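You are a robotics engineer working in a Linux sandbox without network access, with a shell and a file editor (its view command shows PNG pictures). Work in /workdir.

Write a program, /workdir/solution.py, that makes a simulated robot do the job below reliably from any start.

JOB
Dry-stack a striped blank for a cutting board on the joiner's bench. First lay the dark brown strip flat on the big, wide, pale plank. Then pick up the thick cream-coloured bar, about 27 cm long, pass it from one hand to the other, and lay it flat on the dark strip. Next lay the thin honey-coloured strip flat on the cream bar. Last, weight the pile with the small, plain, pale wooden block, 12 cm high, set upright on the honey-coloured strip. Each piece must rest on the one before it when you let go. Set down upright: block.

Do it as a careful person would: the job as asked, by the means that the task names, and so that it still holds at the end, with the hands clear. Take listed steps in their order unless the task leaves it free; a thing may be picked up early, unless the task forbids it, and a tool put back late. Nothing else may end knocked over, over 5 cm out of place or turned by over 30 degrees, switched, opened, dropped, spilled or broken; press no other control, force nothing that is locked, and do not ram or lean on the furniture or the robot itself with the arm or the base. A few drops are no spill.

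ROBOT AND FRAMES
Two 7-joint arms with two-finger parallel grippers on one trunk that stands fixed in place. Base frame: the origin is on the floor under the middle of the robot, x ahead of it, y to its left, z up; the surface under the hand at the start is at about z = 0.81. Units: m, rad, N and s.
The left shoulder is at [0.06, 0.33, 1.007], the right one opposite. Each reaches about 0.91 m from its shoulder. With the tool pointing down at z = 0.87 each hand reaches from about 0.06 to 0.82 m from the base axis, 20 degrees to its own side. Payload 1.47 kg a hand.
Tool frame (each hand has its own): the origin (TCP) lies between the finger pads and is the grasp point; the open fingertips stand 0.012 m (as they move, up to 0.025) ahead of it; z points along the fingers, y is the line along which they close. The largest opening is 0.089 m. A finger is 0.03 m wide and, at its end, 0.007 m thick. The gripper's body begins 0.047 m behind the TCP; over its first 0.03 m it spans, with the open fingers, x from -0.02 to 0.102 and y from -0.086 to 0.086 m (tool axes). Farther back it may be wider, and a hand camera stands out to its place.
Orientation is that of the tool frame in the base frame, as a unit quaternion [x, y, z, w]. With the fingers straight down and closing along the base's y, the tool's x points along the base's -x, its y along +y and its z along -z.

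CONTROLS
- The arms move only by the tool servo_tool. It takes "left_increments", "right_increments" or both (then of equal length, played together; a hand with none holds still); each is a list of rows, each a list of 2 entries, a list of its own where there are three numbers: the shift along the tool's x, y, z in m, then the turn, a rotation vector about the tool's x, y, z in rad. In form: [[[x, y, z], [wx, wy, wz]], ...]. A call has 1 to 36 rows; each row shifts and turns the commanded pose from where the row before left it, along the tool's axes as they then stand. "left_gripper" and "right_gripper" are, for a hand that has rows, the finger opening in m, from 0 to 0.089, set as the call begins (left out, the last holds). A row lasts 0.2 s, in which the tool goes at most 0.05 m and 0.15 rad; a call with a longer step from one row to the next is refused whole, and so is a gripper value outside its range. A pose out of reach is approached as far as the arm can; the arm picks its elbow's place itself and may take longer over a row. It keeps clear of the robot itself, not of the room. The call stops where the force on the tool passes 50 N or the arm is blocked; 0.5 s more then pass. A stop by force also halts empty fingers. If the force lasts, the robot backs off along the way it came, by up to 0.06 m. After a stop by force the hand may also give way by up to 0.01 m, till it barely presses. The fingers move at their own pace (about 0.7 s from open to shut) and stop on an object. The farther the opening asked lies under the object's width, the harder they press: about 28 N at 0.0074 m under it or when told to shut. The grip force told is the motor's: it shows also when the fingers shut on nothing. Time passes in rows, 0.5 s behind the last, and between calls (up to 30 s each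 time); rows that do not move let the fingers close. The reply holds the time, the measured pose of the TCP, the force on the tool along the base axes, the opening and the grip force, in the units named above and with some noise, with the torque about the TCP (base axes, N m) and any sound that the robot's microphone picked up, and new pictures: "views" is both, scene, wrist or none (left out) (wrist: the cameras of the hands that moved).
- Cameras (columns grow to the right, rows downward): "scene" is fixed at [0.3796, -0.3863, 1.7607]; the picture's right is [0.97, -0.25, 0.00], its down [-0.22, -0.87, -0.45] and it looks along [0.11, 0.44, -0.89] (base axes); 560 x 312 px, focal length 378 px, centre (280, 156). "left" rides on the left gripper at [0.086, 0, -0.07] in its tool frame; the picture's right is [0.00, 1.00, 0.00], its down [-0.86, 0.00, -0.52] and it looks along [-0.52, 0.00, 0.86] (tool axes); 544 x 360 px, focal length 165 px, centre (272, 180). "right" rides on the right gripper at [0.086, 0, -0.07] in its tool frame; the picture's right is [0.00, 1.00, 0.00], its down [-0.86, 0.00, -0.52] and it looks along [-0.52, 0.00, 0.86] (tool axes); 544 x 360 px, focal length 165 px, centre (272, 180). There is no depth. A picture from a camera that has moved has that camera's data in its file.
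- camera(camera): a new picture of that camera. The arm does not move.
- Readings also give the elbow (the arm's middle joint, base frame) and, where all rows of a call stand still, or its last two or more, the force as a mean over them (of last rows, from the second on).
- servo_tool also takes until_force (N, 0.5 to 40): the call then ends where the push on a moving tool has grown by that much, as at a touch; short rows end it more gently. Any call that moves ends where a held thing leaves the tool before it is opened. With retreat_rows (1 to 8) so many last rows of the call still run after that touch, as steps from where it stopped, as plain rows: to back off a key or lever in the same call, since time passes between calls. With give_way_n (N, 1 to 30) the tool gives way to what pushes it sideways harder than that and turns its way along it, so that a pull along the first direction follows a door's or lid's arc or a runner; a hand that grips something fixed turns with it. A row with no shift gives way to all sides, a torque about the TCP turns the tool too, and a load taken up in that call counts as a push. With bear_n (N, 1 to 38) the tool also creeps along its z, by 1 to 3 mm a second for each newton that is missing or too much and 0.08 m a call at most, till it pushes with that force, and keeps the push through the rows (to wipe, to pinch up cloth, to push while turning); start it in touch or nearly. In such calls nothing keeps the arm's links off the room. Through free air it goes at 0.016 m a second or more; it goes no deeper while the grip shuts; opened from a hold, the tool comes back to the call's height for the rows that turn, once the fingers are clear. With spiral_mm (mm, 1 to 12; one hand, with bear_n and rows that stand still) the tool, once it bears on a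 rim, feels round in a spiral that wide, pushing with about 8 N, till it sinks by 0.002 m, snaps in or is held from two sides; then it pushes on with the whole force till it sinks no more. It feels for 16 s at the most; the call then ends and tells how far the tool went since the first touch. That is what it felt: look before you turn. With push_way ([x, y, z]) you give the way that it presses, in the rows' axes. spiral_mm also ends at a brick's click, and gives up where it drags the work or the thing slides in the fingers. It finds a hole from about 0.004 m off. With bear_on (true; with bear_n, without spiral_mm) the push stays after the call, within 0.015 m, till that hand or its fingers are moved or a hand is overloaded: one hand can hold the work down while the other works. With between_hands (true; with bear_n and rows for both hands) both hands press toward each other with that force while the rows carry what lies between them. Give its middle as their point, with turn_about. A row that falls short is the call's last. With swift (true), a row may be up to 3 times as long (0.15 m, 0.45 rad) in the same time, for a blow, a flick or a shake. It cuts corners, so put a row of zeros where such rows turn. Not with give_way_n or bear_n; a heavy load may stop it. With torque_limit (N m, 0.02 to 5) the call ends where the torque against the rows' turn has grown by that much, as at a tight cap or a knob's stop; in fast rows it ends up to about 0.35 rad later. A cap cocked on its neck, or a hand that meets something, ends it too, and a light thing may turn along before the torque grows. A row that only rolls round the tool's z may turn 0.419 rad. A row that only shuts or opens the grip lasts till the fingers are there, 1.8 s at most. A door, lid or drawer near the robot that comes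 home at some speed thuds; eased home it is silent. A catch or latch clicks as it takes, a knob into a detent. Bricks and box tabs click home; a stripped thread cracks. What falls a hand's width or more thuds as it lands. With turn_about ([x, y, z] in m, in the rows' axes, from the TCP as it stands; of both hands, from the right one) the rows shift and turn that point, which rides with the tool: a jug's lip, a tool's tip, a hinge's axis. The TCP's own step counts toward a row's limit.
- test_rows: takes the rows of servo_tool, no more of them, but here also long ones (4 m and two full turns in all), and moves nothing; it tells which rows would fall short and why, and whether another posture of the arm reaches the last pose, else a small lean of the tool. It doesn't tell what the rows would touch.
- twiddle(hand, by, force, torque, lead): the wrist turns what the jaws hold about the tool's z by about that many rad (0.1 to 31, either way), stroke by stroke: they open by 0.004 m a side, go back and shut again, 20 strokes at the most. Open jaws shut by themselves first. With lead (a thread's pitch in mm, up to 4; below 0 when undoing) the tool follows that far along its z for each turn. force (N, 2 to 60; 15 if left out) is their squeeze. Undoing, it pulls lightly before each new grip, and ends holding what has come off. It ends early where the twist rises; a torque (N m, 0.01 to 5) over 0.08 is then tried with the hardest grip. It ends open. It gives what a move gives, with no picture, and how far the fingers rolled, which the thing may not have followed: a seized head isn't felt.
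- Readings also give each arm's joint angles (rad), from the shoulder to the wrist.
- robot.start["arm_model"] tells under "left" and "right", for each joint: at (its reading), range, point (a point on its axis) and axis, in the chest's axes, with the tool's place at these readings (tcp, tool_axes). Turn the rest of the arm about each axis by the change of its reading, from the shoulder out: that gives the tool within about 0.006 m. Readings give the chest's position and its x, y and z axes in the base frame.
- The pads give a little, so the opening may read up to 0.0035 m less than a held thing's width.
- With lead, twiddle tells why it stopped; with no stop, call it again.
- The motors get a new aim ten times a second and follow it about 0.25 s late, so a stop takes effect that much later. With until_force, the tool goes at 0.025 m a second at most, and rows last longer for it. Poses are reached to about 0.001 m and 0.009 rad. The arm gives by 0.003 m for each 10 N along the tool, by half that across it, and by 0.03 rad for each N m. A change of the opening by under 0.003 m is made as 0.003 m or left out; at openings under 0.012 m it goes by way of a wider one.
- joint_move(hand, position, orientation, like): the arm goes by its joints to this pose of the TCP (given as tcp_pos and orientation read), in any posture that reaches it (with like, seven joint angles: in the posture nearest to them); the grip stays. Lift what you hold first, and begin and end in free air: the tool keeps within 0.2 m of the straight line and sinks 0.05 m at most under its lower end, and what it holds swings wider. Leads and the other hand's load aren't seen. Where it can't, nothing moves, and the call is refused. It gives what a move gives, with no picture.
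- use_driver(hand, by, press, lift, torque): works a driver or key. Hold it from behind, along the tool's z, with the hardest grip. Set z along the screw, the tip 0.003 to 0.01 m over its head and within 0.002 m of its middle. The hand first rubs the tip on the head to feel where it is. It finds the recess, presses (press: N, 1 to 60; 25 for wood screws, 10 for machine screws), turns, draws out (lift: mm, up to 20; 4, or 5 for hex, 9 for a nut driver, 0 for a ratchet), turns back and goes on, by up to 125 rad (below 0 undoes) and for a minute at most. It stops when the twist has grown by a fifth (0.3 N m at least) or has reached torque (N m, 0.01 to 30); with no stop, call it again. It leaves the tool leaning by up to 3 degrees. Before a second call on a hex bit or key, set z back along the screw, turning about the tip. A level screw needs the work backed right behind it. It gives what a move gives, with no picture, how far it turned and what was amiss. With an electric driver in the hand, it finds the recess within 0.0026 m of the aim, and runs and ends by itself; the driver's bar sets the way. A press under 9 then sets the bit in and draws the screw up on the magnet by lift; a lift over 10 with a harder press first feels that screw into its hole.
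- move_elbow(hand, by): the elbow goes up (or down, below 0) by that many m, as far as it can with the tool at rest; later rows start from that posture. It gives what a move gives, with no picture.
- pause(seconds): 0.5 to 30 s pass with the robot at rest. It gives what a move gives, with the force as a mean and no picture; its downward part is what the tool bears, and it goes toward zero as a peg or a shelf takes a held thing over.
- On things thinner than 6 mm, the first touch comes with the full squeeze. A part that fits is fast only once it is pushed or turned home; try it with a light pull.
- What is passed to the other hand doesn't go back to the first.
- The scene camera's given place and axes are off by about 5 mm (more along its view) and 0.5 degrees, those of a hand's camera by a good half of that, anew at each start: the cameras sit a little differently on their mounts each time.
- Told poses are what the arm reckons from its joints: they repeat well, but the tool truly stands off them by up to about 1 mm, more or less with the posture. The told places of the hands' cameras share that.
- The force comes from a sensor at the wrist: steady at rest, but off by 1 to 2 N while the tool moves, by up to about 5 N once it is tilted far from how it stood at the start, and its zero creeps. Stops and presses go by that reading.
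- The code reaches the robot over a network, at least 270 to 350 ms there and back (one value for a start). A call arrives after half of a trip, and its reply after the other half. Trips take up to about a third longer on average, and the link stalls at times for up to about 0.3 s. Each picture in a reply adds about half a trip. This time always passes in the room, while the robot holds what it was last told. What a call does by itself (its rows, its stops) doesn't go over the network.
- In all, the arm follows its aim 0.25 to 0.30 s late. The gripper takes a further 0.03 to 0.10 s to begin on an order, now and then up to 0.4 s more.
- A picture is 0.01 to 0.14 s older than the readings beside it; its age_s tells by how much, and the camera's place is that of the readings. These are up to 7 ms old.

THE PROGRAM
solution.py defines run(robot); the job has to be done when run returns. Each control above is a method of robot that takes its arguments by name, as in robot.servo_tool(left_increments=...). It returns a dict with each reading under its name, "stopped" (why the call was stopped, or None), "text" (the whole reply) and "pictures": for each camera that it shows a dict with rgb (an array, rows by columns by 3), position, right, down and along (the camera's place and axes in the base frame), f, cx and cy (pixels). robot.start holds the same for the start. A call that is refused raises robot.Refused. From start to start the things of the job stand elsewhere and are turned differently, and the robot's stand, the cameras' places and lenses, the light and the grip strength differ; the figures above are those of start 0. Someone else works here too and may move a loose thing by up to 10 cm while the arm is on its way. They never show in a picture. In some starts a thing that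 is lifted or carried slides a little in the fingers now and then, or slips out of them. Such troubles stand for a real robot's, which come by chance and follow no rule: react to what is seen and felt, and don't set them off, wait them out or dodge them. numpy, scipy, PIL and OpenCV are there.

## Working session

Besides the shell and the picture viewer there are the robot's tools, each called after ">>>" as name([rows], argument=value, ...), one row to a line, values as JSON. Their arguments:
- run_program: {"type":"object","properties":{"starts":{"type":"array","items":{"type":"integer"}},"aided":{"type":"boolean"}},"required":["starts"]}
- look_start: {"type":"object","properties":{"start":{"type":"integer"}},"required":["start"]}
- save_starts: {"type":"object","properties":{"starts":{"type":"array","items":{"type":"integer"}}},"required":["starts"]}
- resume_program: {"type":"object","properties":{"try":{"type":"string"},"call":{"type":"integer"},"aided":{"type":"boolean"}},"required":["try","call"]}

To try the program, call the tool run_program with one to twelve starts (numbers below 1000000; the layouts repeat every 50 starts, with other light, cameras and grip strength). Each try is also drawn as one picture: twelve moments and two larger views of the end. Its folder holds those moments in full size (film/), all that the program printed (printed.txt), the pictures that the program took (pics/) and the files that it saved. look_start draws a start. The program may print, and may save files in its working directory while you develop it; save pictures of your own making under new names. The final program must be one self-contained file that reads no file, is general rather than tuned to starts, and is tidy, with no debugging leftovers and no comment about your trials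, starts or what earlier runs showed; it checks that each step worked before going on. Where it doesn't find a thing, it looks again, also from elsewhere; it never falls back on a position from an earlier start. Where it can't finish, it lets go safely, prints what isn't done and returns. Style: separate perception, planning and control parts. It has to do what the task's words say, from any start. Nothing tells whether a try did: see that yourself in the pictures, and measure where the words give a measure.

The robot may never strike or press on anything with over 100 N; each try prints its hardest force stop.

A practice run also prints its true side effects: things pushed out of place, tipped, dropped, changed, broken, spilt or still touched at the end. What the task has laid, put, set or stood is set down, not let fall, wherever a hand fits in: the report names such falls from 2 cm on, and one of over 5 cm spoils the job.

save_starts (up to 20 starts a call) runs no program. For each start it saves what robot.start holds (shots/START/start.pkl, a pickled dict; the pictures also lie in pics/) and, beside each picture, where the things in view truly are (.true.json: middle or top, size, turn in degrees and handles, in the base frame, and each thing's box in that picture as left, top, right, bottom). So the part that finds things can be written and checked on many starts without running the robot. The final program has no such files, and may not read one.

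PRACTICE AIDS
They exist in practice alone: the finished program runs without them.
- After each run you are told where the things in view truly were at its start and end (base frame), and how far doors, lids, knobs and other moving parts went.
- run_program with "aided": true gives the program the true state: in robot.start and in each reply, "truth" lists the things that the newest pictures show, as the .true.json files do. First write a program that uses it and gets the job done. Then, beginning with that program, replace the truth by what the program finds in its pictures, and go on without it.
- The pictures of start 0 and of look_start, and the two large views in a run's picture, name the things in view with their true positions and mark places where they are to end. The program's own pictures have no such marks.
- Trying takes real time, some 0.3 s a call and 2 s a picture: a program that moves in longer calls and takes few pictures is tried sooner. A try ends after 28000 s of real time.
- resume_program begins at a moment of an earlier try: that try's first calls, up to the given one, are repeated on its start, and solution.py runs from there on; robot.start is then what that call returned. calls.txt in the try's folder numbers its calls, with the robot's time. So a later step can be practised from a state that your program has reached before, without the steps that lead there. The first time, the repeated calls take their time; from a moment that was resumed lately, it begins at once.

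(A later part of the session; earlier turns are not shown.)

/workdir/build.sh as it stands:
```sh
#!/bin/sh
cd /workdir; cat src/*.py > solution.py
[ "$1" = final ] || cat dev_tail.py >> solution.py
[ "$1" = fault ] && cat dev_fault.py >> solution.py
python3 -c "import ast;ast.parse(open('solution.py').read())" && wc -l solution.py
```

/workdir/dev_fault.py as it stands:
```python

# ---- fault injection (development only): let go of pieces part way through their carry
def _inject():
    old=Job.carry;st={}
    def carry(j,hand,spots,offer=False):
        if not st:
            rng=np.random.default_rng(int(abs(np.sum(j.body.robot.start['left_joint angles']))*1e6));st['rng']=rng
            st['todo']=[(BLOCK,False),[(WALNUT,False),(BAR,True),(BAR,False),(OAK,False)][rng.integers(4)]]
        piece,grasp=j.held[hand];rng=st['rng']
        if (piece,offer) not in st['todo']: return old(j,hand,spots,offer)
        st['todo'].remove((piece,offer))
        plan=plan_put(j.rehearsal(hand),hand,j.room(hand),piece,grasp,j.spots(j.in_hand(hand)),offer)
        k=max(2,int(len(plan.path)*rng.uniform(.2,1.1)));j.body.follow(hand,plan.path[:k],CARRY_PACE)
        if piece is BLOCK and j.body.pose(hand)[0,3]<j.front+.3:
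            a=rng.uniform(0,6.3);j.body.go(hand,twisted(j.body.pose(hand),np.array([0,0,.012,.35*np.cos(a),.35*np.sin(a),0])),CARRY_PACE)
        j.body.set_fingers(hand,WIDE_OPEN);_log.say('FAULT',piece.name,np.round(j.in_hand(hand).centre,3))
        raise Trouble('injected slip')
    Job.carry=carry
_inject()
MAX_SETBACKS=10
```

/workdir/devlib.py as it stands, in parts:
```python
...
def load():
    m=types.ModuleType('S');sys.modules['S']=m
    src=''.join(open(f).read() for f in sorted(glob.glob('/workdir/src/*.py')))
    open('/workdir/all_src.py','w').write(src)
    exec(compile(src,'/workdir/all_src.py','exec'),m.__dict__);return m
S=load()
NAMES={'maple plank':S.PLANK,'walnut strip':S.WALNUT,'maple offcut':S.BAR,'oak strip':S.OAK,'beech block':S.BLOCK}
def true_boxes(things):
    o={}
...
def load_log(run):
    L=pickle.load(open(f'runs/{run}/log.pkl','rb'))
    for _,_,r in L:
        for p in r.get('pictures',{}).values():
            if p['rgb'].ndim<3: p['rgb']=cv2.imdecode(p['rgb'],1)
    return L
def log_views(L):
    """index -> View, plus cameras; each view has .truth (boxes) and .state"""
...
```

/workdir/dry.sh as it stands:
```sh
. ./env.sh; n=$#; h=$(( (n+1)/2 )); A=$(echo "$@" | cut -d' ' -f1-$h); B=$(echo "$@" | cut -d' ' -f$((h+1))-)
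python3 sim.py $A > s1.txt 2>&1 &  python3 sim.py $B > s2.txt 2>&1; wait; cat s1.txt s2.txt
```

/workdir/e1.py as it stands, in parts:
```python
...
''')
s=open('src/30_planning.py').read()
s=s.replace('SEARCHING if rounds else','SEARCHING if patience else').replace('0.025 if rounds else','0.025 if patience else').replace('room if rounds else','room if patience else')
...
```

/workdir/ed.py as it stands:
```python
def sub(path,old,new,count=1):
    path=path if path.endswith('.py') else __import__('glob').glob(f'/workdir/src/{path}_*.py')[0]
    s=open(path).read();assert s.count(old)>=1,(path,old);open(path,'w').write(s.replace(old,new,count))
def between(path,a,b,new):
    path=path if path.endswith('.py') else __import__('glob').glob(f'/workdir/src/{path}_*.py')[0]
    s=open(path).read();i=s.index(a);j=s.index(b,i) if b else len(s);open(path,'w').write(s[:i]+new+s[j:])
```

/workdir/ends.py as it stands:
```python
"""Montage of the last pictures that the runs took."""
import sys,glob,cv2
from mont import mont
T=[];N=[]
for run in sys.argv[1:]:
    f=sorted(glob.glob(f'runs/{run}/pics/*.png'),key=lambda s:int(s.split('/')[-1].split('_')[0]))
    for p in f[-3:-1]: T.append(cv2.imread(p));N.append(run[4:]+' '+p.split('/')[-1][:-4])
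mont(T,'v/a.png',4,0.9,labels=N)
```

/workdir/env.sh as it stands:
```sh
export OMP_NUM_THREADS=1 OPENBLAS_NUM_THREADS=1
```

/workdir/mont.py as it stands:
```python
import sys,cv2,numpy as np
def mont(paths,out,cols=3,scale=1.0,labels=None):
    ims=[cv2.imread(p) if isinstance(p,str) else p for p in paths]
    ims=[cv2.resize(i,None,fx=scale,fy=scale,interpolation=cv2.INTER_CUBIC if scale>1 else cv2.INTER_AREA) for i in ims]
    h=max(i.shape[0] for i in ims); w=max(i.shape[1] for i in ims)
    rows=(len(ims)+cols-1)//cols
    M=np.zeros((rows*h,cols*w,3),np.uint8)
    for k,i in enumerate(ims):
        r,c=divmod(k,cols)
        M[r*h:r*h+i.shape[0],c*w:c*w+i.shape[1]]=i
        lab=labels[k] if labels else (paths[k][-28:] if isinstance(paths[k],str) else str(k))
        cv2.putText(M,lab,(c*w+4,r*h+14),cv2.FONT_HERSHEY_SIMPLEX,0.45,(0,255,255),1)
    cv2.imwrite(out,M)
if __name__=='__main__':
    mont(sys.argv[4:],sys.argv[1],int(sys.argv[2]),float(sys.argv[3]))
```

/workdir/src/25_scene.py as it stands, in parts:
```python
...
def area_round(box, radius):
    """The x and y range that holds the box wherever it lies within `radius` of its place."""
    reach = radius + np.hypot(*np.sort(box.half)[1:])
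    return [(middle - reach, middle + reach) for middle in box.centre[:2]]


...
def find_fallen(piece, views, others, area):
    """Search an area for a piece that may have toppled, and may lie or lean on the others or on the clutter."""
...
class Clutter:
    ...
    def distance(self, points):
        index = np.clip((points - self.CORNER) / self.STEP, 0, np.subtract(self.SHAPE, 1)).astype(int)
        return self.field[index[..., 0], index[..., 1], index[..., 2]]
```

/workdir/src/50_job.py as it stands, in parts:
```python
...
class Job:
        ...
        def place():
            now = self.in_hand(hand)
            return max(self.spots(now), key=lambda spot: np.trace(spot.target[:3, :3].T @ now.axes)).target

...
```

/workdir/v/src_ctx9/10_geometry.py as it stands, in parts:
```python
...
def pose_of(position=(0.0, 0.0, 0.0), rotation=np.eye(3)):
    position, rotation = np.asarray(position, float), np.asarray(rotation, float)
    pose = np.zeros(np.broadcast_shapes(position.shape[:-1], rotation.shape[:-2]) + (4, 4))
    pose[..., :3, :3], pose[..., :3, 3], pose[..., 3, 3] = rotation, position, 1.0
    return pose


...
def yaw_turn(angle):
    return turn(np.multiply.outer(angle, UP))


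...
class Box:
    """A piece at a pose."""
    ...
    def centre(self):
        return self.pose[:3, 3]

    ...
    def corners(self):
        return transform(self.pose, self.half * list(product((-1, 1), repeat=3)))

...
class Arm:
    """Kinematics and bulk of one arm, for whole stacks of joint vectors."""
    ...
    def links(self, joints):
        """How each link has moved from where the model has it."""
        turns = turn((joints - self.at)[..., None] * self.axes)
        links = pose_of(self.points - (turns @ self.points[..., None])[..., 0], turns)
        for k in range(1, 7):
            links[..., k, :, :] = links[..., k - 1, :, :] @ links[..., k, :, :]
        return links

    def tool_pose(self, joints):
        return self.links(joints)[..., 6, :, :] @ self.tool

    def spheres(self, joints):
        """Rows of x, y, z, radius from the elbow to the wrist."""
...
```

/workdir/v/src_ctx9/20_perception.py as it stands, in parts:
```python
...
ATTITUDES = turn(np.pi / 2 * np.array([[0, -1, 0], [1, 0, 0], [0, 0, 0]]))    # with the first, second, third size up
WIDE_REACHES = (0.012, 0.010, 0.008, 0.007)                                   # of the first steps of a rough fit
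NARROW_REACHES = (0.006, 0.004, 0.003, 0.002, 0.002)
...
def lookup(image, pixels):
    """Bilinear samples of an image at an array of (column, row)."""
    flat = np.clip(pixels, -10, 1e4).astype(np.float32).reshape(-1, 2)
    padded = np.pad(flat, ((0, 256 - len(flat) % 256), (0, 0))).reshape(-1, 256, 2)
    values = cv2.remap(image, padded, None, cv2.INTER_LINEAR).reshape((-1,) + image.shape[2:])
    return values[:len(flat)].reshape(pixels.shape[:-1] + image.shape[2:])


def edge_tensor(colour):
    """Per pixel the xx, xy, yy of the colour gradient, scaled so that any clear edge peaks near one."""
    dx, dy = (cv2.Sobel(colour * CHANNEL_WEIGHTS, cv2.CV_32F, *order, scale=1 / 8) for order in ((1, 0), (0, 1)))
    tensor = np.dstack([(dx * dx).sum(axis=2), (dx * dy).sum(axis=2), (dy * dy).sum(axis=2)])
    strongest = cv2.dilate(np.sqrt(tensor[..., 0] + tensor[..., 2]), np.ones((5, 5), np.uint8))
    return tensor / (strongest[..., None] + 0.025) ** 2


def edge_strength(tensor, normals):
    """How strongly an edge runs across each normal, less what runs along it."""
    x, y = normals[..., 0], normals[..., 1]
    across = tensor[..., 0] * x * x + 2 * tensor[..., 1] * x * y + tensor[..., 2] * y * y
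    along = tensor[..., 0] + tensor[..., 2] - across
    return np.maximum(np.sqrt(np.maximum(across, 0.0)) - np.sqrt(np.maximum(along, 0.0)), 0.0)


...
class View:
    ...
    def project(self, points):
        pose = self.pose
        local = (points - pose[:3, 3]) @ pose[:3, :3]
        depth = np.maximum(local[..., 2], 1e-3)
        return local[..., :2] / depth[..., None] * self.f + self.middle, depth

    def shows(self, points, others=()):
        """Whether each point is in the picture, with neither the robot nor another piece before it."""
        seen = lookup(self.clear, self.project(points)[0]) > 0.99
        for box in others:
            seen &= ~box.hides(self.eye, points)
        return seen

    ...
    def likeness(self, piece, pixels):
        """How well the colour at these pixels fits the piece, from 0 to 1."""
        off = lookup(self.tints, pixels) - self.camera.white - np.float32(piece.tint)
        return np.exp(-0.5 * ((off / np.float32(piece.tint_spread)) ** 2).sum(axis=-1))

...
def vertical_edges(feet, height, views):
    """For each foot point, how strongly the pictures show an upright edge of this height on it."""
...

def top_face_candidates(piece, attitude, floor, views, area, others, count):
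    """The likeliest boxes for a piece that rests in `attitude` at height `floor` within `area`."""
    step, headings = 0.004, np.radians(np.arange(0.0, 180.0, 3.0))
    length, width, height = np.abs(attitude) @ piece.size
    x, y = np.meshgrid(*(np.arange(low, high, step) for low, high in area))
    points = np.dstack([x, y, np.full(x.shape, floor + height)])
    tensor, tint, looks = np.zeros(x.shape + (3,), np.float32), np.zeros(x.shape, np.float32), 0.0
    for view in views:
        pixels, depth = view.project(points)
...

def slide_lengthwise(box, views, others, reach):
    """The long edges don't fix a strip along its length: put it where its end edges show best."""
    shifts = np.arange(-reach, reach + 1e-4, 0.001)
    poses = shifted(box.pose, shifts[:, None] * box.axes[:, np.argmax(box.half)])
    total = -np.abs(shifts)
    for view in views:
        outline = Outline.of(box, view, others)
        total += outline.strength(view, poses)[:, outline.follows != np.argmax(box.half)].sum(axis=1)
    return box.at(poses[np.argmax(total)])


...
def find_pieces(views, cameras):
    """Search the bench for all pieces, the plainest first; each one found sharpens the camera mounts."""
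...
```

```bash
cd /workdir && . ./env.sh && cat > x_reg.py <<'EOF'
from devlib import *
for run in ('021_start250','021_start254','021_start256'):
    L=load_log(run);V,cams=log_views(L);first=[V[i]() for i in sorted(V)[:12]]
    f=S.find_pieces(first,list(cams.values()))
    print(run,np.round([b.centre[:2] for b in f],6).ravel())
    b,e=S.find_fallen(S.BLOCK,first,f[:-1],S.area_round(f[-1],.2));print(np.round(b.centre,6),round(e.score,6))
EOF
python3 x_reg.py > v/reg0.txt; python3 - <<'EOF'
from ed import *
sub('10','''    def tool_pose(self, joints):
        return self.links(joints)[..., 6, :, :] @ self.tool

''','')
sub('devlib.py','S=load()\n','S=load()\nS.Arm.tool_pose=lambda s,q:s.links(q)[...,6,:,:]@s.tool\n')
s=open('src/30_planning.py').read().replace('trials','copies');open('src/30_planning.py','w').write(s)
between('20','def top_face_candidates','def slide_lengthwise','''def plan_view(piece, points, views, others):
    """The pictures redrawn on a level grid of points: edge tensor, likeness to the piece, and what is seen at all."""
    shape = points.shape[:2]
    tensor, tint, looks = np.zeros(shape + (3,), np.float32), np.zeros(shape, np.float32), np.zeros(shape, np.float32)
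    for view in views:
        pixels, depth = view.project(points)
        weight = (view.shows(points, others) * np.minimum(1.0, 0.3 / depth)).astype(np.float32)
        tensor += weight[..., None] * edge_tensor(lookup(view.colour, pixels))
        tint += weight * view.likeness(piece, pixels)
        looks += weight
    return tensor / (looks[..., None] + 0.5), tint / (looks + 1e-6), np.float32(looks > 0)


def rectangle_scores(length, width, tensor, tint, seen, posts):
    """How well a rectangle fits a plan view, for each heading and place. A tall piece has `posts` at its corners."""
    def spectrum(image):
        return fft.rfft2(np.float32(image), shape)

    def mean_under(mask, image_spectrum):
        """The mean of an image over the seen part of a symmetric mask, wherever that is laid."""
        kernel = spectrum(mask / mask.sum())
        total, share = (np.roll(fft.irfft2(layer * kernel, shape), (-span, -span), (0, 1))[:len(seen), :seen.shape[1]]
                        for layer in (image_spectrum, seen_spectrum))
        return total / (share + 0.25)

    span = int(np.hypot(length, width) / 2 / GRID_STEP) + 5
    shape = [fft.next_fast_len(max(size + span, 2 * span + 1), real=True) for size in seen.shape]
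    seen_spectrum, tint_spectrum = spectrum(seen), spectrum(tint)
    surroundings = spectrum(np.maximum(tint, 0.0) if posts is None else posts)
    offsets = np.dstack(np.meshgrid(*[np.arange(-span, span + 1) * GRID_STEP] * 2))
    for heading in HEADINGS:
        along, across = np.float32(yaw_turn(heading).T[:2, :2])
        past_end, past_side = np.abs(offsets @ along) - length / 2, np.abs(offsets @ across) - width / 2
        past = np.maximum(past_end, past_side)
        sides, ends = (np.maximum(1 - np.abs(edge) / GRID_STEP, 0) * (past < GRID_STEP)
                       for edge in (past_side, past_end))
        score = (mean_under(sides, spectrum(edge_strength(tensor, across)))
                 + 0.6 * mean_under(ends, spectrum(edge_strength(tensor, along))))
        if posts is None:
            score -= 0.3 * mean_under((past > GRID_STEP) & (past < 4 * GRID_STEP), surroundings)
        else:
            score += 1.5 * mean_under(sides * ends, surroundings)
        fill = mean_under(past < -GRID_STEP, tint_spectrum)
        yield score * np.clip(0.3 + 2 * fill, 0.0, 1.0) + 0.6 * fill


def top_face_candidates(piece, attitude, floor, views, area, others, count):
    """The likeliest boxes for a piece that rests in `attitude` at height `floor` within `area`."""
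    length, width, height = np.abs(attitude) @ piece.size
    x, y = np.meshgrid(*(np.arange(low, high, GRID_STEP) for low, high in area))
    tops, feet = (np.dstack([x, y, np.full(x.shape, floor + rise)]) for rise in (height, 0.006))
    tensor, tint, seen = plan_view(piece, tops, views, others)
    for box in others:
        taken = box.distance(feet) < 0
        tint[taken], seen[taken] = -2.0, 1.0
    posts = vertical_edges(feet, height, views) if height > 0.05 else None
    scores = np.array(list(rectangle_scores(length, width, tensor, tint, seen, posts)))
    best, heading = scores.max(axis=0), HEADINGS[scores.argmax(axis=0)]
    peaks = np.flatnonzero(best == ndimage.maximum_filter(best, size=7))
    return [Box(piece, pose_of((x.flat[k], y.flat[k], floor + height / 2), yaw_turn(heading.flat[k]) @ attitude))
            for k in peaks[np.argsort(-best.flat[peaks])[:count]]]


''')
sub('20','''WIDE_REACHES = (''','''GRID_STEP, HEADINGS = 0.004, np.radians(np.arange(0.0, 180.0, 3.0))           # of the search for a top face
WIDE_REACHES = (''')
EOF
python3 x_reg.py > v/reg1.txt; diff v/reg0.txt v/reg1.txt && echo same; cat v/reg1.txt; awk 'length>120' src/*.py; grep -n "trials" sim.py | head -3
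```

```text
same
021_start250 [ 0.481955  0.245837  0.531908 -0.159731  0.551379 -0.250523  0.701123
 -0.01176   0.661021  0.155454]
[0.661016 0.155452 0.87    ] 0.500445
021_start254 [ 0.409362  0.169208  0.428224 -0.210377  0.352201 -0.293527  0.63789
 -0.16075   0.631099  0.110205]
[0.6311   0.110206 0.87    ] 0.428261
021_start256 [ 0.402147  0.239664  0.436588 -0.135951  0.463927 -0.237955  0.760476
 -0.028476  0.652419  0.156436]
[0.652415 0.156435 0.87    ] 0.493634
```

```bash
cd /workdir && ./build.sh final && sh dry.sh 3 17 | cut -c1-200 | tail -20; tail -30 solution.py
```

```text
1803 solution.py
('dark strip', 'left', np.float64(1.8619447113674816), None, 2.7850382328033447)
('cream bar', 'right', np.float64(1.8901261818863646), 'w60+29 off+35 lean24 hd3 camU', 4.375358819961548)
('cream bar', 'left', np.float64(1.8901261818863646), None, 3.4390194416046143)
('cream bar', 'left', np.float64(1.2754883524276752), 'w60+29 off-20 lean52 hd-91 camT', 1.9138288497924805)
('honey strip', 'right', np.float64(1.4670649264589362), 'w50+34 off-20 lean24 hd0 camT', 2.6256964206695557)
('honey strip', 'left', np.float64(1.4670649264589362), None, 1.749051570892334)
('block', 'left', np.float64(1.3003513986574597), 'w40+34 off-11 lean42 hd-43 camT', 1.9350759983062744)
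('block', 'right', np.float64(1.3003513986574597), None, 0.5326356887817383)
763 81 [array([ 0.6 , -0.65, -0.88,  1.97, -0.48,  1.62, -2.28]), array([ 0.73, -0.75, -0.57,  2.16, -0.37,  1.64, -2.  ])]
17 30s r 1.3 w50+34 off+0 lean0 hd180 cam-|r 1.9 w60+29 off-35 lean24 hd0 camU|l 1.4 w60+29 off+20 lean52 hd-96 camT|r 2.8 w50+21 off-35 lean34 hd90 camT|l 1.2 w40+34 off-2 lean15 hd-41 camT |put 0.7 
('dark strip', 'right', np.float64(1.2748911998599475), 'w50+34 off+0 lean0 hd180 cam-', 4.9082231521606445)
('dark strip', 'left', np.float64(1.2748911998599475), None, 3.2061703205108643)
('cream bar', 'right', np.float64(1.9002532899539095), 'w60+29 off-35 lean24 hd0 camU', 2.973066806793213)
('cream bar', 'left', np.float64(1.9002532899539095), None, 2.6580147743225098)
('cream bar', 'left', np.float64(1.441315158233856), 'w60+29 off+20 lean52 hd-96 camT', 1.537583351135254)
('honey strip', 'right', np.float64(2.8001143907155455), 'w50+21 off-35 lean34 hd90 camT', 2.452678918838501)
('honey strip', 'left', np.float64(2.8001143907155455), None, 1.1005306243896484)
('block', 'left', np.float64(1.2333940849077096), 'w40+34 off-2 lean15 hd-41 camT', 2.508681297302246)
('block', 'right', np.float64(1.2333940849077096), None, 0.8923501968383789)
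752 81 [array([ 0.22, -0.46, -0.67,  1.99, -0.28,  1.52, -2.48]), array([ 0.73, -0.75, -0.57,  2.16, -0.38,  1.64, -2.  ])]
                depth = self.in_hand(hand).bottom - BENCH_Z + 0.005
                self.body.feel_towards(hand, shifted(self.body.pose(hand), -depth * UP), 0.003)
            self.boxes[piece] = settled(self.in_hand(hand), self.others(piece))
            if still_held:
                self.release(hand)
            self.held.pop(hand, None)
        for hand in HANDS:
            self.park(hand)

    def run(self):
        for _ in range(MAX_SETBACKS):
            try:
                self.take_stock()
                while len(self.laid) < len(PILE):
                    piece = PILE[len(self.laid)]
                    print(f"Laying the {piece.name}.")
                    self.lay(piece)
                print("The blank is stacked and weighted.")
                return
            except Trouble as trouble:
                print(f"Setback: {trouble}.")
            try:
                self.let_go()
            except Trouble as trouble:
                print(f"Setback while letting go: {trouble}.")
        print("Not done:", ", ".join(piece.name for piece in PILE[len(self.laid):]) or "the last check")


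def run(robot):
    Job(robot).run()
```

>>> run_program(starts=[40,41,42,43,44,45,46,47,48,49], aided=false)

```text
start 40: the program ran to its end; ended at 583 s after 233 calls; force stops 0; side effects: none; picture: runs/022_start40/film.png
truly, at the start (base frame, m): walnut strip middle [0.43, -0.097, 0.817], turned 0.0 degrees; maple plank middle [0.41, 0.283, 0.82], turned -91.0 degrees; maple offcut middle [0.449, -0.188, 0.821], turned 1.0 degrees; oak strip middle [0.721, 0.125, 0.817], turned -84.0 degrees; beech block middle [0.613, 0.212, 0.87], turned -163.0 degrees; joiner mallet middle [0.474, -0.313, 0.875], turned -90.0 degrees; ear muffs middle [0.65, 0.383, 0.878], turned -75.0 degrees; bench holdfast middle [0.476, -0.387, 0.879], turned -90.0 degrees; long pine plank middle [0.77, 0.25, 1.202], turned -90.0 degrees; long padauk plank middle [0.73, 0.45, 1.235], turned -90.0 degrees; dowel jig middle [0.61, 0.578, 0.875], turned -85.0 degrees; pliers middle [0.763, -0.189, 0.878], turned -82.0 degrees
truly, at the end (base frame, m): walnut strip middle [0.409, 0.175, 0.837], turned -91.0 degrees; maple plank middle [0.41, 0.283, 0.82], turned -91.0 degrees; maple offcut middle [0.409, 0.175, 0.855], turned 89.0 degrees; oak strip middle [0.409, 0.176, 0.873], turned -92.0 degrees; beech block middle [0.41, 0.174, 0.94], turned 179.0 degrees; bench holdfast middle [0.476, -0.387, 0.879], turned -90.0 degrees; belt sander middle [0.477, 0.718, 0.912], turned -90.0 degrees; belt sander switch middle [0.42, 0.771, 0.894], turned to -0.0 degrees (shut 0.0, open 50.0); joiner mallet middle [0.474, -0.313, 0.875], turned -90.0 degrees; dowel jig middle [0.61, 0.578, 0.875], turned -85.0 degrees; belt sander front roller middle [0.59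, 0.761, 0.838], turned to 0.0 degrees (shut 0.0, open 360.0); aluminium track middle [0.65, 0.83, 1.175], turned -90.0 degrees; long padauk plank middle [0.73, 0.45, 1.235], turned -90.0 degrees; wood shaving middle [0.485, 0.859, 0.848], turned -70.0 degrees; ear muffs middle [0.65, 0.383, 0.878], turned -75.0 degrees; wood shaving middle [0.523, 0.822, 0.82], turned 45.0 degrees
truly, parts that move: belt sander switch turns from 0 (shut) to 50 (open) degrees: -0 at the start, -0 to -0 on the way, -0 at the end; belt sander front roller turns from 0 (shut) to 360 (open) degrees: 0 at the start, 0 to 0 on the way, 0 at the end
Laying the dark strip.
Setback: the right hand was stopped: stopped in row 15 (right hand): the held thing left the tool; the commanded pose is now the measured one.
Laying the dark strip.
Laying the cream bar.
Laying the honey strip.
Laying the block.
The blank is stacked and weighted.

start 41: the program ran to its end; ended at 381 s after 154 calls; force stops 0; side effects: none; picture: runs/022_start41/film.png
truly, at the start (base frame, m): walnut strip middle [0.48, -0.067, 0.817], turned 0.0 degrees; maple plank middle [0.46, 0.313, 0.82], turned -91.0 degrees; maple offcut middle [0.48, -0.167, 0.821], turned 0.0 degrees; oak strip middle [0.69, -0.017, 0.817], turned -90.0 degrees; beech block middle [0.667, 0.256, 0.87], turned -115.0 degrees; joiner mallet middle [0.525, -0.283, 0.875], turned -90.0 degrees; bench holdfast middle [0.526, -0.357, 0.879], turned -90.0 degrees; ear muffs middle [0.7, 0.413, 0.878], turned -75.0 degrees; long pine plank middle [0.82, 0.3, 1.202], turned -90.0 degrees
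truly, at the end (base frame, m): walnut strip middle [0.459, 0.197, 0.837], turned -91.0 degrees; maple plank middle [0.46, 0.313, 0.82], turned -91.0 degrees; maple offcut middle [0.46, 0.193, 0.855], turned 89.0 degrees; oak strip middle [0.462, 0.196, 0.873], turned -90.0 degrees; beech block middle [0.462, 0.198, 0.94], turned -1.0 degrees; bench holdfast middle [0.526, -0.357, 0.879], turned -90.0 degrees; joiner mallet middle [0.525, -0.283, 0.875], turned -90.0 degrees; belt sander switch middle [0.47, 0.821, 0.894], turned to -0.0 degrees (shut 0.0, open 50.0); belt sander middle [0.527, 0.768, 0.912], turned -90.0 degrees; belt sander rear roller middle [0.44, 0.811, 0.838], turned to 0.0 degrees (shut 0.0, open 360.0); dowel jig middle [0.66, 0.608, 0.875], turned -85.0 degrees; wood shaving middle [0.466, 0.871, 0.82], turned 171.0 degrees; ear muffs middle [0.7, 0.413, 0.878], turned -75.0 degrees; long padauk plank middle [0.78, 0.5, 1.235], turned -90.0 degrees
truly, parts that move: belt sander switch turns from 0 (shut) to 50 (open) degrees: -0 at the start, -0 to -0 on the way, -0 at the end; belt sander rear roller turns from 0 (shut) to 360 (open) degrees: 0 at the start, 0 to 0 on the way, 0 at the end
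Laying the dark strip.
Laying the cream bar.
Laying the honey strip.
Laying the block.
The blank is stacked and weighted.

start 42: the program ran to its end; ended at 341 s after 142 calls; force stops 0; side effects: none; picture: runs/022_start42/film.png
truly, at the start (base frame, m): walnut strip middle [0.487, -0.06, 0.817], turned 0.0 degrees; maple plank middle [0.364, 0.317, 0.82], turned 89.0 degrees; maple offcut middle [0.488, -0.138, 0.821], turned -179.0 degrees; oak strip middle [0.771, 0.023, 0.817], turned -174.0 degrees; beech block middle [0.611, 0.24, 0.87], turned -122.0 degrees; joiner mallet middle [0.532, -0.276, 0.875], turned -90.0 degrees; bench holdfast middle [0.533, -0.35, 0.879], turned -90.0 degrees; ear muffs middle [0.707, 0.42, 0.878], turned -75.0 degrees; long pine plank middle [0.77, 0.35, 1.202], turned -90.0 degrees
truly, at the end (base frame, m): walnut strip middle [0.362, 0.2, 0.837], turned -91.0 degrees; maple plank middle [0.364, 0.317, 0.82], turned 89.0 degrees; maple offcut middle [0.363, 0.204, 0.855], turned -90.0 degrees; oak strip middle [0.363, 0.202, 0.873], turned 89.0 degrees; beech block middle [0.365, 0.201, 0.94], turned 180.0 degrees; bench holdfast middle [0.533, -0.35, 0.879], turned -90.0 degrees; joiner mallet middle [0.532, -0.276, 0.875], turned -90.0 degrees; belt sander middle [0.477, 0.818, 0.912], turned -90.0 degrees; dowel jig middle [0.667, 0.615, 0.875], turned -85.0 degrees; long padauk plank middle [0.73, 0.55, 1.235], turned -90.0 degrees; ear muffs middle [0.707, 0.42, 0.878], turned -75.0 degrees
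Laying the dark strip.
Laying the cream bar.
Laying the honey strip.
Laying the block.
The blank is stacked and weighted.

start 43: the program ran to its end; ended at 518 s after 188 calls; force stops 0; side effects: none; picture: runs/022_start43/film.png
truly, at the start (base frame, m): walnut strip middle [0.43, -0.089, 0.817], turned 0.0 degrees; maple plank middle [0.41, 0.291, 0.82], turned -91.0 degrees; maple offcut middle [0.43, -0.189, 0.821], turned 0.0 degrees; oak strip middle [0.779, -0.01, 0.817], turned 180.0 degrees; beech block middle [0.616, 0.233, 0.87], turned 166.0 degrees; joiner mallet middle [0.475, -0.305, 0.875], turned -90.0 degrees; bench holdfast middle [0.476, -0.379, 0.879], turned -90.0 degrees; long pine plank middle [0.77, 0.25, 1.202], turned -90.0 degrees
truly, at the end (base frame, m): walnut strip middle [0.408, 0.18, 0.837], turned -91.0 degrees; maple plank middle [0.41, 0.291, 0.82], turned -91.0 degrees; maple offcut middle [0.407, 0.181, 0.855], turned 89.0 degrees; bench holdfast middle [0.476, -0.379, 0.879], turned -90.0 degrees; belt sander middle [0.477, 0.718, 0.912], turned -90.0 degrees; joiner mallet middle [0.475, -0.305, 0.875], turned -90.0 degrees; dowel jig middle [0.61, 0.586, 0.875], turned -85.0 degrees; aluminium track middle [0.65, 0.83, 1.175], turned -90.0 degrees; long padauk plank middle [0.73, 0.45, 1.235], turned -90.0 degrees; wood shaving middle [0.485, 0.859, 0.848], turned -70.0 degrees; ear muffs middle [0.65, 0.391, 0.878], turned -75.0 degrees; wood shaving middle [0.507, 0.874, 0.839], turned -126.0 degrees; wood shaving middle [0.416, 0.892, 0.819], turned -2.0 degrees
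Laying the dark strip.
Setback: the dark strip has moved under the hand.
Laying the dark strip.
Laying the cream bar.
Laying the honey strip.
Laying the block.
The blank is stacked and weighted.

start 44: the program ran to its end; ended at 345 s after 141 calls; force stops 0; side effects: none; picture: runs/022_start44/film.png
truly, at the start (base frame, m): walnut strip middle [0.521, -0.11, 0.817], turned 0.0 degrees; maple plank middle [0.501, 0.27, 0.82], turned -91.0 degrees; maple offcut middle [0.448, -0.191, 0.821], turned 179.0 degrees; oak strip middle [0.772, 0.03, 0.817], turned 5.0 degrees; beech block middle [0.724, 0.119, 0.87], turned -170.0 degrees; joiner mallet middle [0.566, -0.326, 0.875], turned -90.0 degrees; ear muffs middle [0.741, 0.37, 0.878], turned -75.0 degrees; bench holdfast middle [0.567, -0.4, 0.879], turned -90.0 degrees; long pine plank middle [0.82, 0.3, 1.202], turned -90.0 degrees
truly, at the end (base frame, m): walnut strip middle [0.499, 0.18, 0.837], turned 89.0 degrees; maple plank middle [0.501, 0.27, 0.82], turned -91.0 degrees; maple offcut middle [0.5, 0.179, 0.855], turned 89.0 degrees; oak strip middle [0.501, 0.179, 0.873], turned 89.0 degrees; beech block middle [0.502, 0.179, 0.94], turned 179.0 degrees; belt sander middle [0.527, 0.768, 0.912], turned -90.0 degrees; bench holdfast middle [0.567, -0.4, 0.879], turned -90.0 degrees; joiner mallet middle [0.566, -0.326, 0.875], turned -90.0 degrees; dowel jig middle [0.701, 0.565, 0.875], turned -85.0 degrees; long padauk plank middle [0.78, 0.5, 1.235], turned -90.0 degrees
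Laying the dark strip.
Laying the cream bar.
Laying the honey strip.
Laying the block.
The blank is stacked and weighted.

start 45: the program ran to its end; ended at 445 s after 183 calls; force stops 0; side effects: none; picture: runs/022_start45/film.png
truly, at the start (base frame, m): walnut strip middle [0.403, -0.16, 0.817], turned 0.0 degrees; maple plank middle [0.409, 0.244, 0.82], turned -89.0 degrees; maple offcut middle [0.403, -0.26, 0.821], turned 0.0 degrees; oak strip middle [0.595, -0.106, 0.817], turned 85.0 degrees; beech block middle [0.695, -0.007, 0.87], turned 64.0 degrees; joiner mallet middle [0.448, -0.376, 0.875], turned -90.0 degrees; ear muffs middle [0.623, 0.32, 0.878], turned -75.0 degrees; bench holdfast middle [0.449, -0.45, 0.879], turned -90.0 degrees; long pine plank middle [0.77, 0.25, 1.202], turned -90.0 degrees
truly, at the end (base frame, m): walnut strip middle [0.41, 0.208, 0.837], turned -89.0 degrees; maple plank middle [0.409, 0.244, 0.82], turned -89.0 degrees; maple offcut middle [0.41, 0.206, 0.855], turned -89.0 degrees; oak strip middle [0.41, 0.207, 0.873], turned 91.0 degrees; beech block middle [0.41, 0.208, 0.94], turned -179.0 degrees; joiner mallet middle [0.448, -0.376, 0.875], turned -90.0 degrees; bench holdfast middle [0.449, -0.45, 0.879], turned -90.0 degrees; belt sander middle [0.477, 0.718, 0.912], turned -90.0 degrees; dowel jig middle [0.583, 0.515, 0.875], turned -85.0 degrees; aluminium track middle [0.65, 0.83, 1.175], turned -90.0 degrees; long padauk plank middle [0.73, 0.45, 1.235], turned -90.0 degrees; wood shaving middle [0.485, 0.859, 0.848], turned -70.0 degrees; ear muffs middle [0.623, 0.32, 0.878], turned -75.0 degrees; wood shaving middle [0.416, 0.893, 0.819], turned -2.0 degrees
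Laying the dark strip.
Setback: the dark strip is not where it was.
Laying the dark strip.
Laying the cream bar.
Laying the honey strip.
Laying the block.
The blank is stacked and weighted.

start 46: the program ran to its end; ended at 367 s after 148 calls; force stops 0; side effects: none; picture: runs/022_start46/film.png
truly, at the start (base frame, m): walnut strip middle [0.43, -0.165, 0.817], turned 0.0 degrees; maple plank middle [0.41, 0.215, 0.82], turned -91.0 degrees; maple offcut middle [0.43, -0.265, 0.821], turned 0.0 degrees; oak strip middle [0.64, -0.115, 0.817], turned -90.0 degrees; beech block middle [0.705, 0.101, 0.87], turned 101.0 degrees; ear muffs middle [0.65, 0.315, 0.878], turned -75.0 degrees; long pine plank middle [0.77, 0.2, 1.202], turned -90.0 degrees; joiner mallet middle [0.474, -0.381, 0.875], turned -90.0 degrees; long padauk plank middle [0.73, 0.4, 1.235], turned -90.0 degrees; bench holdfast middle [0.476, -0.455, 0.879], turned -90.0 degrees; dowel jig middle [0.61, 0.51, 0.875], turned -85.0 degrees
truly, at the end (base frame, m): walnut strip middle [0.409, 0.183, 0.837], turned 89.0 degrees; maple plank middle [0.41, 0.215, 0.82], turned -91.0 degrees; maple offcut middle [0.41, 0.182, 0.855], turned 89.0 degrees; oak strip middle [0.408, 0.184, 0.873], turned -91.0 degrees; beech block middle [0.409, 0.182, 0.94], turned 179.0 degrees; belt sander middle [0.477, 0.668, 0.912], turned -90.0 degrees; joiner mallet middle [0.474, -0.381, 0.875], turned -90.0 degrees; bench holdfast middle [0.476, -0.455, 0.879], turned -90.0 degrees; dowel jig middle [0.61, 0.51, 0.875], turned -85.0 degrees; aluminium track middle [0.65, 0.78, 1.175], turned -90.0 degrees; wood shaving middle [0.506, 0.789, 0.837], turned -40.0 degrees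; wood shaving middle [0.415, 0.807, 0.819], turned -117.0 degrees; wood shaving middle [0.432, 0.825, 0.828], turned 141.0 degrees; wood shaving middle [0.416, 0.842, 0.819], turned -2.0 degrees; wood shaving middle [0.454, 0.848, 0.833], turned 48.0 degrees; wood shaving middle [0.432, 0.862, 0.833], turned 153.0 degrees
Laying the dark strip.
Laying the cream bar.
Laying the honey strip.
Laying the block.
The blank is stacked and weighted.

start 47: the program ran to its end; ended at 1848 s after 694 calls; force stops 0; side effects: none; picture: runs/022_start47/film.png
truly, at the start (base frame, m): walnut strip middle [0.407, -0.137, 0.817], turned -2.0 degrees; maple plank middle [0.395, 0.237, 0.82], turned -90.0 degrees; maple offcut middle [0.43, -0.241, 0.821], turned 0.0 degrees; oak strip middle [0.64, -0.091, 0.817], turned -90.0 degrees; beech block middle [0.649, 0.15, 0.87], turned 106.0 degrees; joiner mallet middle [0.474, -0.357, 0.875], turned -90.0 degrees; bench holdfast middle [0.476, -0.431, 0.879], turned -90.0 degrees; pliers middle [0.763, -0.233, 0.878], turned -82.0 degrees; long pine plank middle [0.77, 0.2, 1.202], turned -90.0 degrees; ear muffs middle [0.65, 0.339, 0.878], turned -75.0 degrees; screw carton middle [0.77, -0.251, 0.84], turned -94.0 degrees
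truly, at the end (base frame, m): walnut strip middle [0.398, 0.177, 0.837], turned -90.0 degrees; maple plank middle [0.395, 0.237, 0.82], turned -90.0 degrees; maple offcut middle [0.342, 0.175, 0.848], turned 90.0 degrees; oak strip middle [0.398, 0.251, 0.851], turned -89.0 degrees; beech block middle [0.649, 0.15, 0.87], turned 106.0 degrees; belt sander middle [0.477, 0.668, 0.912], turned -90.0 degrees; joiner mallet middle [0.474, -0.357, 0.875], turned -90.0 degrees; bench holdfast middle [0.476, -0.431, 0.879], turned -90.0 degrees; dowel jig middle [0.61, 0.534, 0.875], turned -85.0 degrees; aluminium track middle [0.65, 0.78, 1.175], turned -90.0 degrees; long padauk plank middle [0.73, 0.4, 1.235], turned -90.0 degrees; ear muffs middle [0.65, 0.339, 0.878], turned -75.0 degrees
Laying the dark strip.
Laying the cream bar.
Laying the honey strip.
Setback: the honey strip met no support.
Laying the honey strip.
Setback: the left hand missed the honey strip.
Laying the honey strip.
Setback: the left hand missed the honey strip.
Laying the honey strip.
Setback: the left hand missed the honey strip.
Laying the honey strip.
Setback: the left hand missed the honey strip.
Laying the honey strip.
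Setback: the left hand missed the honey strip.
Laying the honey strip.
Setback: the left hand missed the honey strip.
Laying the honey strip.
Setback: the honey strip has moved under the hand.
Laying the honey strip.
Setback: the left hand missed the honey strip.
Laying the honey strip.
Setback: the left hand missed the honey strip.
Laying the honey strip.
Setback: the left hand missed the honey strip.
Laying the honey strip.
Setback: the left hand missed the honey strip.
Laying the honey strip.
Setback: the left hand missed the honey strip.
Laying the honey strip.
Setback: the honey strip is not where it was.
Laying the honey strip.
Setback: the left hand missed the honey strip.
Not done: honey strip, block

start 48: the program ran to its end; ended at 357 s after 148 calls; force stops 0; side effects: none; picture: runs/022_start48/film.png
truly, at the start (base frame, m): walnut strip middle [0.43, -0.04, 0.817], turned 0.0 degrees; maple plank middle [0.41, 0.34, 0.82], turned -91.0 degrees; maple offcut middle [0.43, -0.14, 0.821], turned 0.0 degrees; oak strip middle [0.64, 0.01, 0.817], turned -90.0 degrees; beech block middle [0.714, 0.274, 0.87], turned -169.0 degrees; joiner mallet middle [0.475, -0.256, 0.875], turned -90.0 degrees; bench holdfast middle [0.476, -0.33, 0.879], turned -90.0 degrees; ear muffs middle [0.65, 0.44, 0.878], turned -75.0 degrees; long pine plank middle [0.77, 0.3, 1.202], turned -90.0 degrees; long padauk plank middle [0.73, 0.5, 1.235], turned -90.0 degrees
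truly, at the end (base frame, m): walnut strip middle [0.406, 0.219, 0.837], turned -91.0 degrees; maple plank middle [0.41, 0.34, 0.82], turned -91.0 degrees; maple offcut middle [0.408, 0.219, 0.855], turned 89.0 degrees; oak strip middle [0.409, 0.217, 0.873], turned -91.0 degrees; beech block middle [0.409, 0.216, 0.94], turned 179.0 degrees; bench holdfast middle [0.476, -0.33, 0.879], turned -90.0 degrees; joiner mallet middle [0.475, -0.256, 0.875], turned -90.0 degrees; belt sander middle [0.477, 0.768, 0.912], turned -90.0 degrees; dowel jig middle [0.61, 0.635, 0.875], turned -85.0 degrees; ear muffs middle [0.65, 0.44, 0.878], turned -75.0 degrees; long padauk plank middle [0.73, 0.5, 1.235], turned -90.0 degrees; aluminium track middle [0.65, 0.88, 1.175], turned -90.0 degrees; wood shaving middle [0.452, 0.914, 0.848], turned -171.0 degrees
Laying the dark strip.
Laying the cream bar.
Laying the honey strip.
Laying the block.
The blank is stacked and weighted.

start 49: the program ran to its end; ended at 567 s after 194 calls; force stops 0; side effects: none; picture: runs/022_start49/film.png
truly, at the start (base frame, m): walnut strip middle [0.492, -0.21, 0.817], turned 0.0 degrees; maple plank middle [0.472, 0.17, 0.82], turned -91.0 degrees; maple offcut middle [0.492, -0.31, 0.821], turned 0.0 degrees; oak strip middle [0.702, -0.16, 0.817], turned -90.0 degrees; beech block middle [0.795, -0.131, 0.87], turned -166.0 degrees; joiner mallet middle [0.536, -0.426, 0.875], turned -90.0 degrees; ear muffs middle [0.712, 0.27, 0.878], turned -75.0 degrees; long pine plank middle [0.77, 0.2, 1.202], turned -90.0 degrees; bench holdfast middle [0.538, -0.5, 0.879], turned -90.0 degrees; long padauk plank middle [0.73, 0.4, 1.235], turned -90.0 degrees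; dowel jig middle [0.672, 0.465, 0.875], turned -85.0 degrees; wooden tool tote middle [0.84, 0.23, 0.895], turned -90.0 degrees
truly, at the end (base frame, m): walnut strip middle [0.473, 0.171, 0.837], turned 89.0 degrees; maple plank middle [0.472, 0.17, 0.82], turned -91.0 degrees; maple offcut middle [0.474, 0.172, 0.855], turned 89.0 degrees; oak strip middle [0.475, 0.17, 0.873], turned -92.0 degrees; beech block middle [0.476, 0.17, 0.94], turned 178.0 degrees; belt sander middle [0.477, 0.668, 0.912], turned -90.0 degrees; joiner mallet middle [0.536, -0.426, 0.875], turned -90.0 degrees; bench holdfast middle [0.538, -0.5, 0.879], turned -90.0 degrees; aluminium track middle [0.65, 0.78, 1.175], turned -90.0 degrees; wood shaving middle [0.506, 0.789, 0.837], turned -40.0 degrees; wood shaving middle [0.416, 0.842, 0.819], turned -2.0 degrees; dowel jig middle [0.672, 0.465, 0.875], turned -85.0 degrees; wood shaving middle [0.432, 0.862, 0.833], turned 153.0 degrees; long padauk plank middle [0.73, 0.4, 1.235], turned -90.0 degrees; wood shaving middle [0.417, 0.88, 0.818], turned 155.0 degrees
Laying the dark strip.
Laying the cream bar.
Laying the honey strip.
Setback: the left hand was stopped: stopped in row 7 (left hand): the held thing left the tool; the commanded pose is now the measured one.
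Laying the honey strip.
Laying the block.
The blank is stacked and weighted.
```

View /workdir/runs/022_start47/film.png

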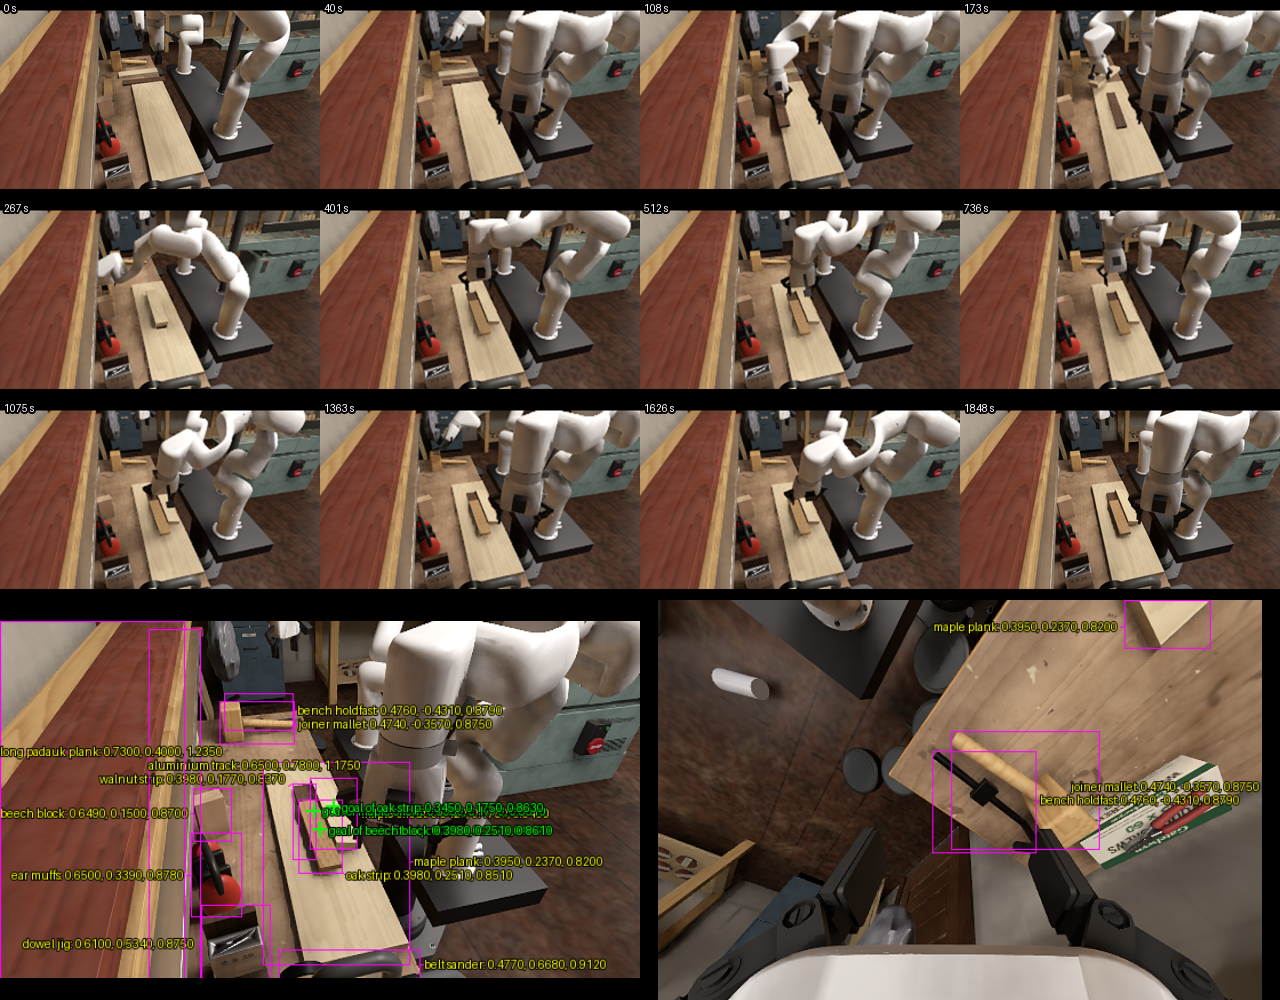

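```bash
cd /workdir && . ./env.sh && python3 ends.py 022_start43; ls runs/022_start47 runs/022_start47/film; ls runs/022_start47/pics | grep png | head -70 | tr '\n' ' '; sed -n 95,140p runs/022_start47/calls.txt
```

```text
runs/022_start47:
calls.txt
film
film.png
pics
printed.txt
solution.py

runs/022_start47/film:
00_0s.png
01_40s.png
02_108s.png
03_173s.png
04_267s.png
05_401s.png
06_512s.png
07_736s.png
08_1075s.png
09_1363s.png
10_1626s.png
11_1848s.png
000_left.png 000_right.png 000_scene.png 002_left.png 005_left.png 007_left.png 010_left.png 012_left.png 015_left.png 020_right.png 023_right.png 025_right.png 028_right.png 030_right.png 033_right.png 039_right.png 042_right.png 049_right.png 052_left.png 053_right.png 055_right.png 062_right.png 066_left.png 067_right.png 070_right.png 073_right.png 079_right.png 083_left.png 084_right.png 087_left.png 088_right.png 091_left.png 092_right.png 103_left.png 104_right.png 106_left.png 112_left.png 116_left.png 117_right.png 120_left.png 123_left.png 128_left.png 131_left.png 132_right.png 134_left.png 146_left.png 149_left.png 151_left.png 153_left.png 155_left.png 157_left.png 162_right.png 164_right.png 166_right.png 168_right.png 170_right.png 173_right.png 178_left.png 181_left.png 193_left.png 195_left.png 197_left.png 199_left.png 201_left.png 203_left.png 208_right.png 210_right.png 212_right.png 214_right.png 216_right.png 95 267.3 s servo_tool
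96 267.6 s camera
97 269.2 s servo_tool
98 270.7 s servo_tool
99 271.0 s camera
100 272.9 s servo_tool
101 276.9 s servo_tool
102 278.3 s servo_tool
103 280.6 s servo_tool
104 281.0 s camera
105 286.7 s servo_tool
106 287.1 s camera
107 287.7 s camera
108 291.5 s servo_tool
109 291.9 s camera
110 294.5 s servo_tool
111 300.7 s servo_tool
112 302.7 s servo_tool
113 304.1 s servo_tool
114 306.6 s servo_tool
115 310.4 s servo_tool
116 311.6 s joint_move
117 313.1 s servo_tool
118 314.3 s joint_move
119 317.7 s servo_tool
120 318.1 s camera
121 320.3 s servo_tool
122 320.9 s camera
123 323.1 s servo_tool
124 323.4 s camera
125 329.0 s servo_tool
126 329.3 s camera
127 331.5 s servo_tool
128 331.8 s camera
129 334.2 s servo_tool
130 334.7 s camera
131 340.6 s servo_tool
132 341.9 s joint_move
133 344.3 s servo_tool
134 344.6 s camera
135 346.9 s servo_tool
136 347.3 s camera
137 349.6 s servo_tool
138 349.9 s camera
139 355.6 s servo_tool
140 356.0 s camera
```

View /workdir/v/a.png

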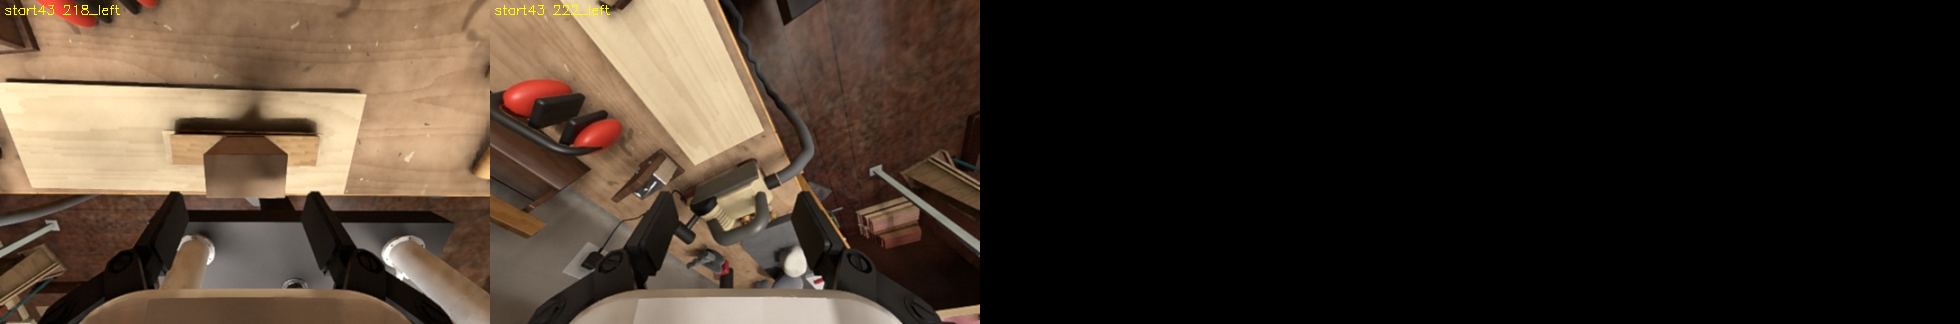

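```bash
cd /workdir && . ./env.sh && python3 - <<'EOF'
import cv2
from mont import mont
N='112_left 116_left 120_left 123_left 128_left 131_left 132_right 134_left 146_left 149_left 151_left 153_left'.split()
mont([cv2.imread(f'runs/022_start47/pics/{n}.png') for n in N],'v/a.png',4,0.9,labels=N)
EOF
sed -n 84,96p runs/022_start47/calls.txt | tr '\n' ';'
```

```text
84 226.7 s servo_tool;85 227.0 s camera;86 229.1 s servo_tool;87 234.3 s servo_tool;88 236.5 s servo_tool;89 240.0 s servo_tool;90 240.3 s camera;91 247.4 s servo_tool;92 248.7 s joint_move;93 249.0 s camera;94 249.6 s camera;95 267.3 s servo_tool;96 267.6 s camera;
```

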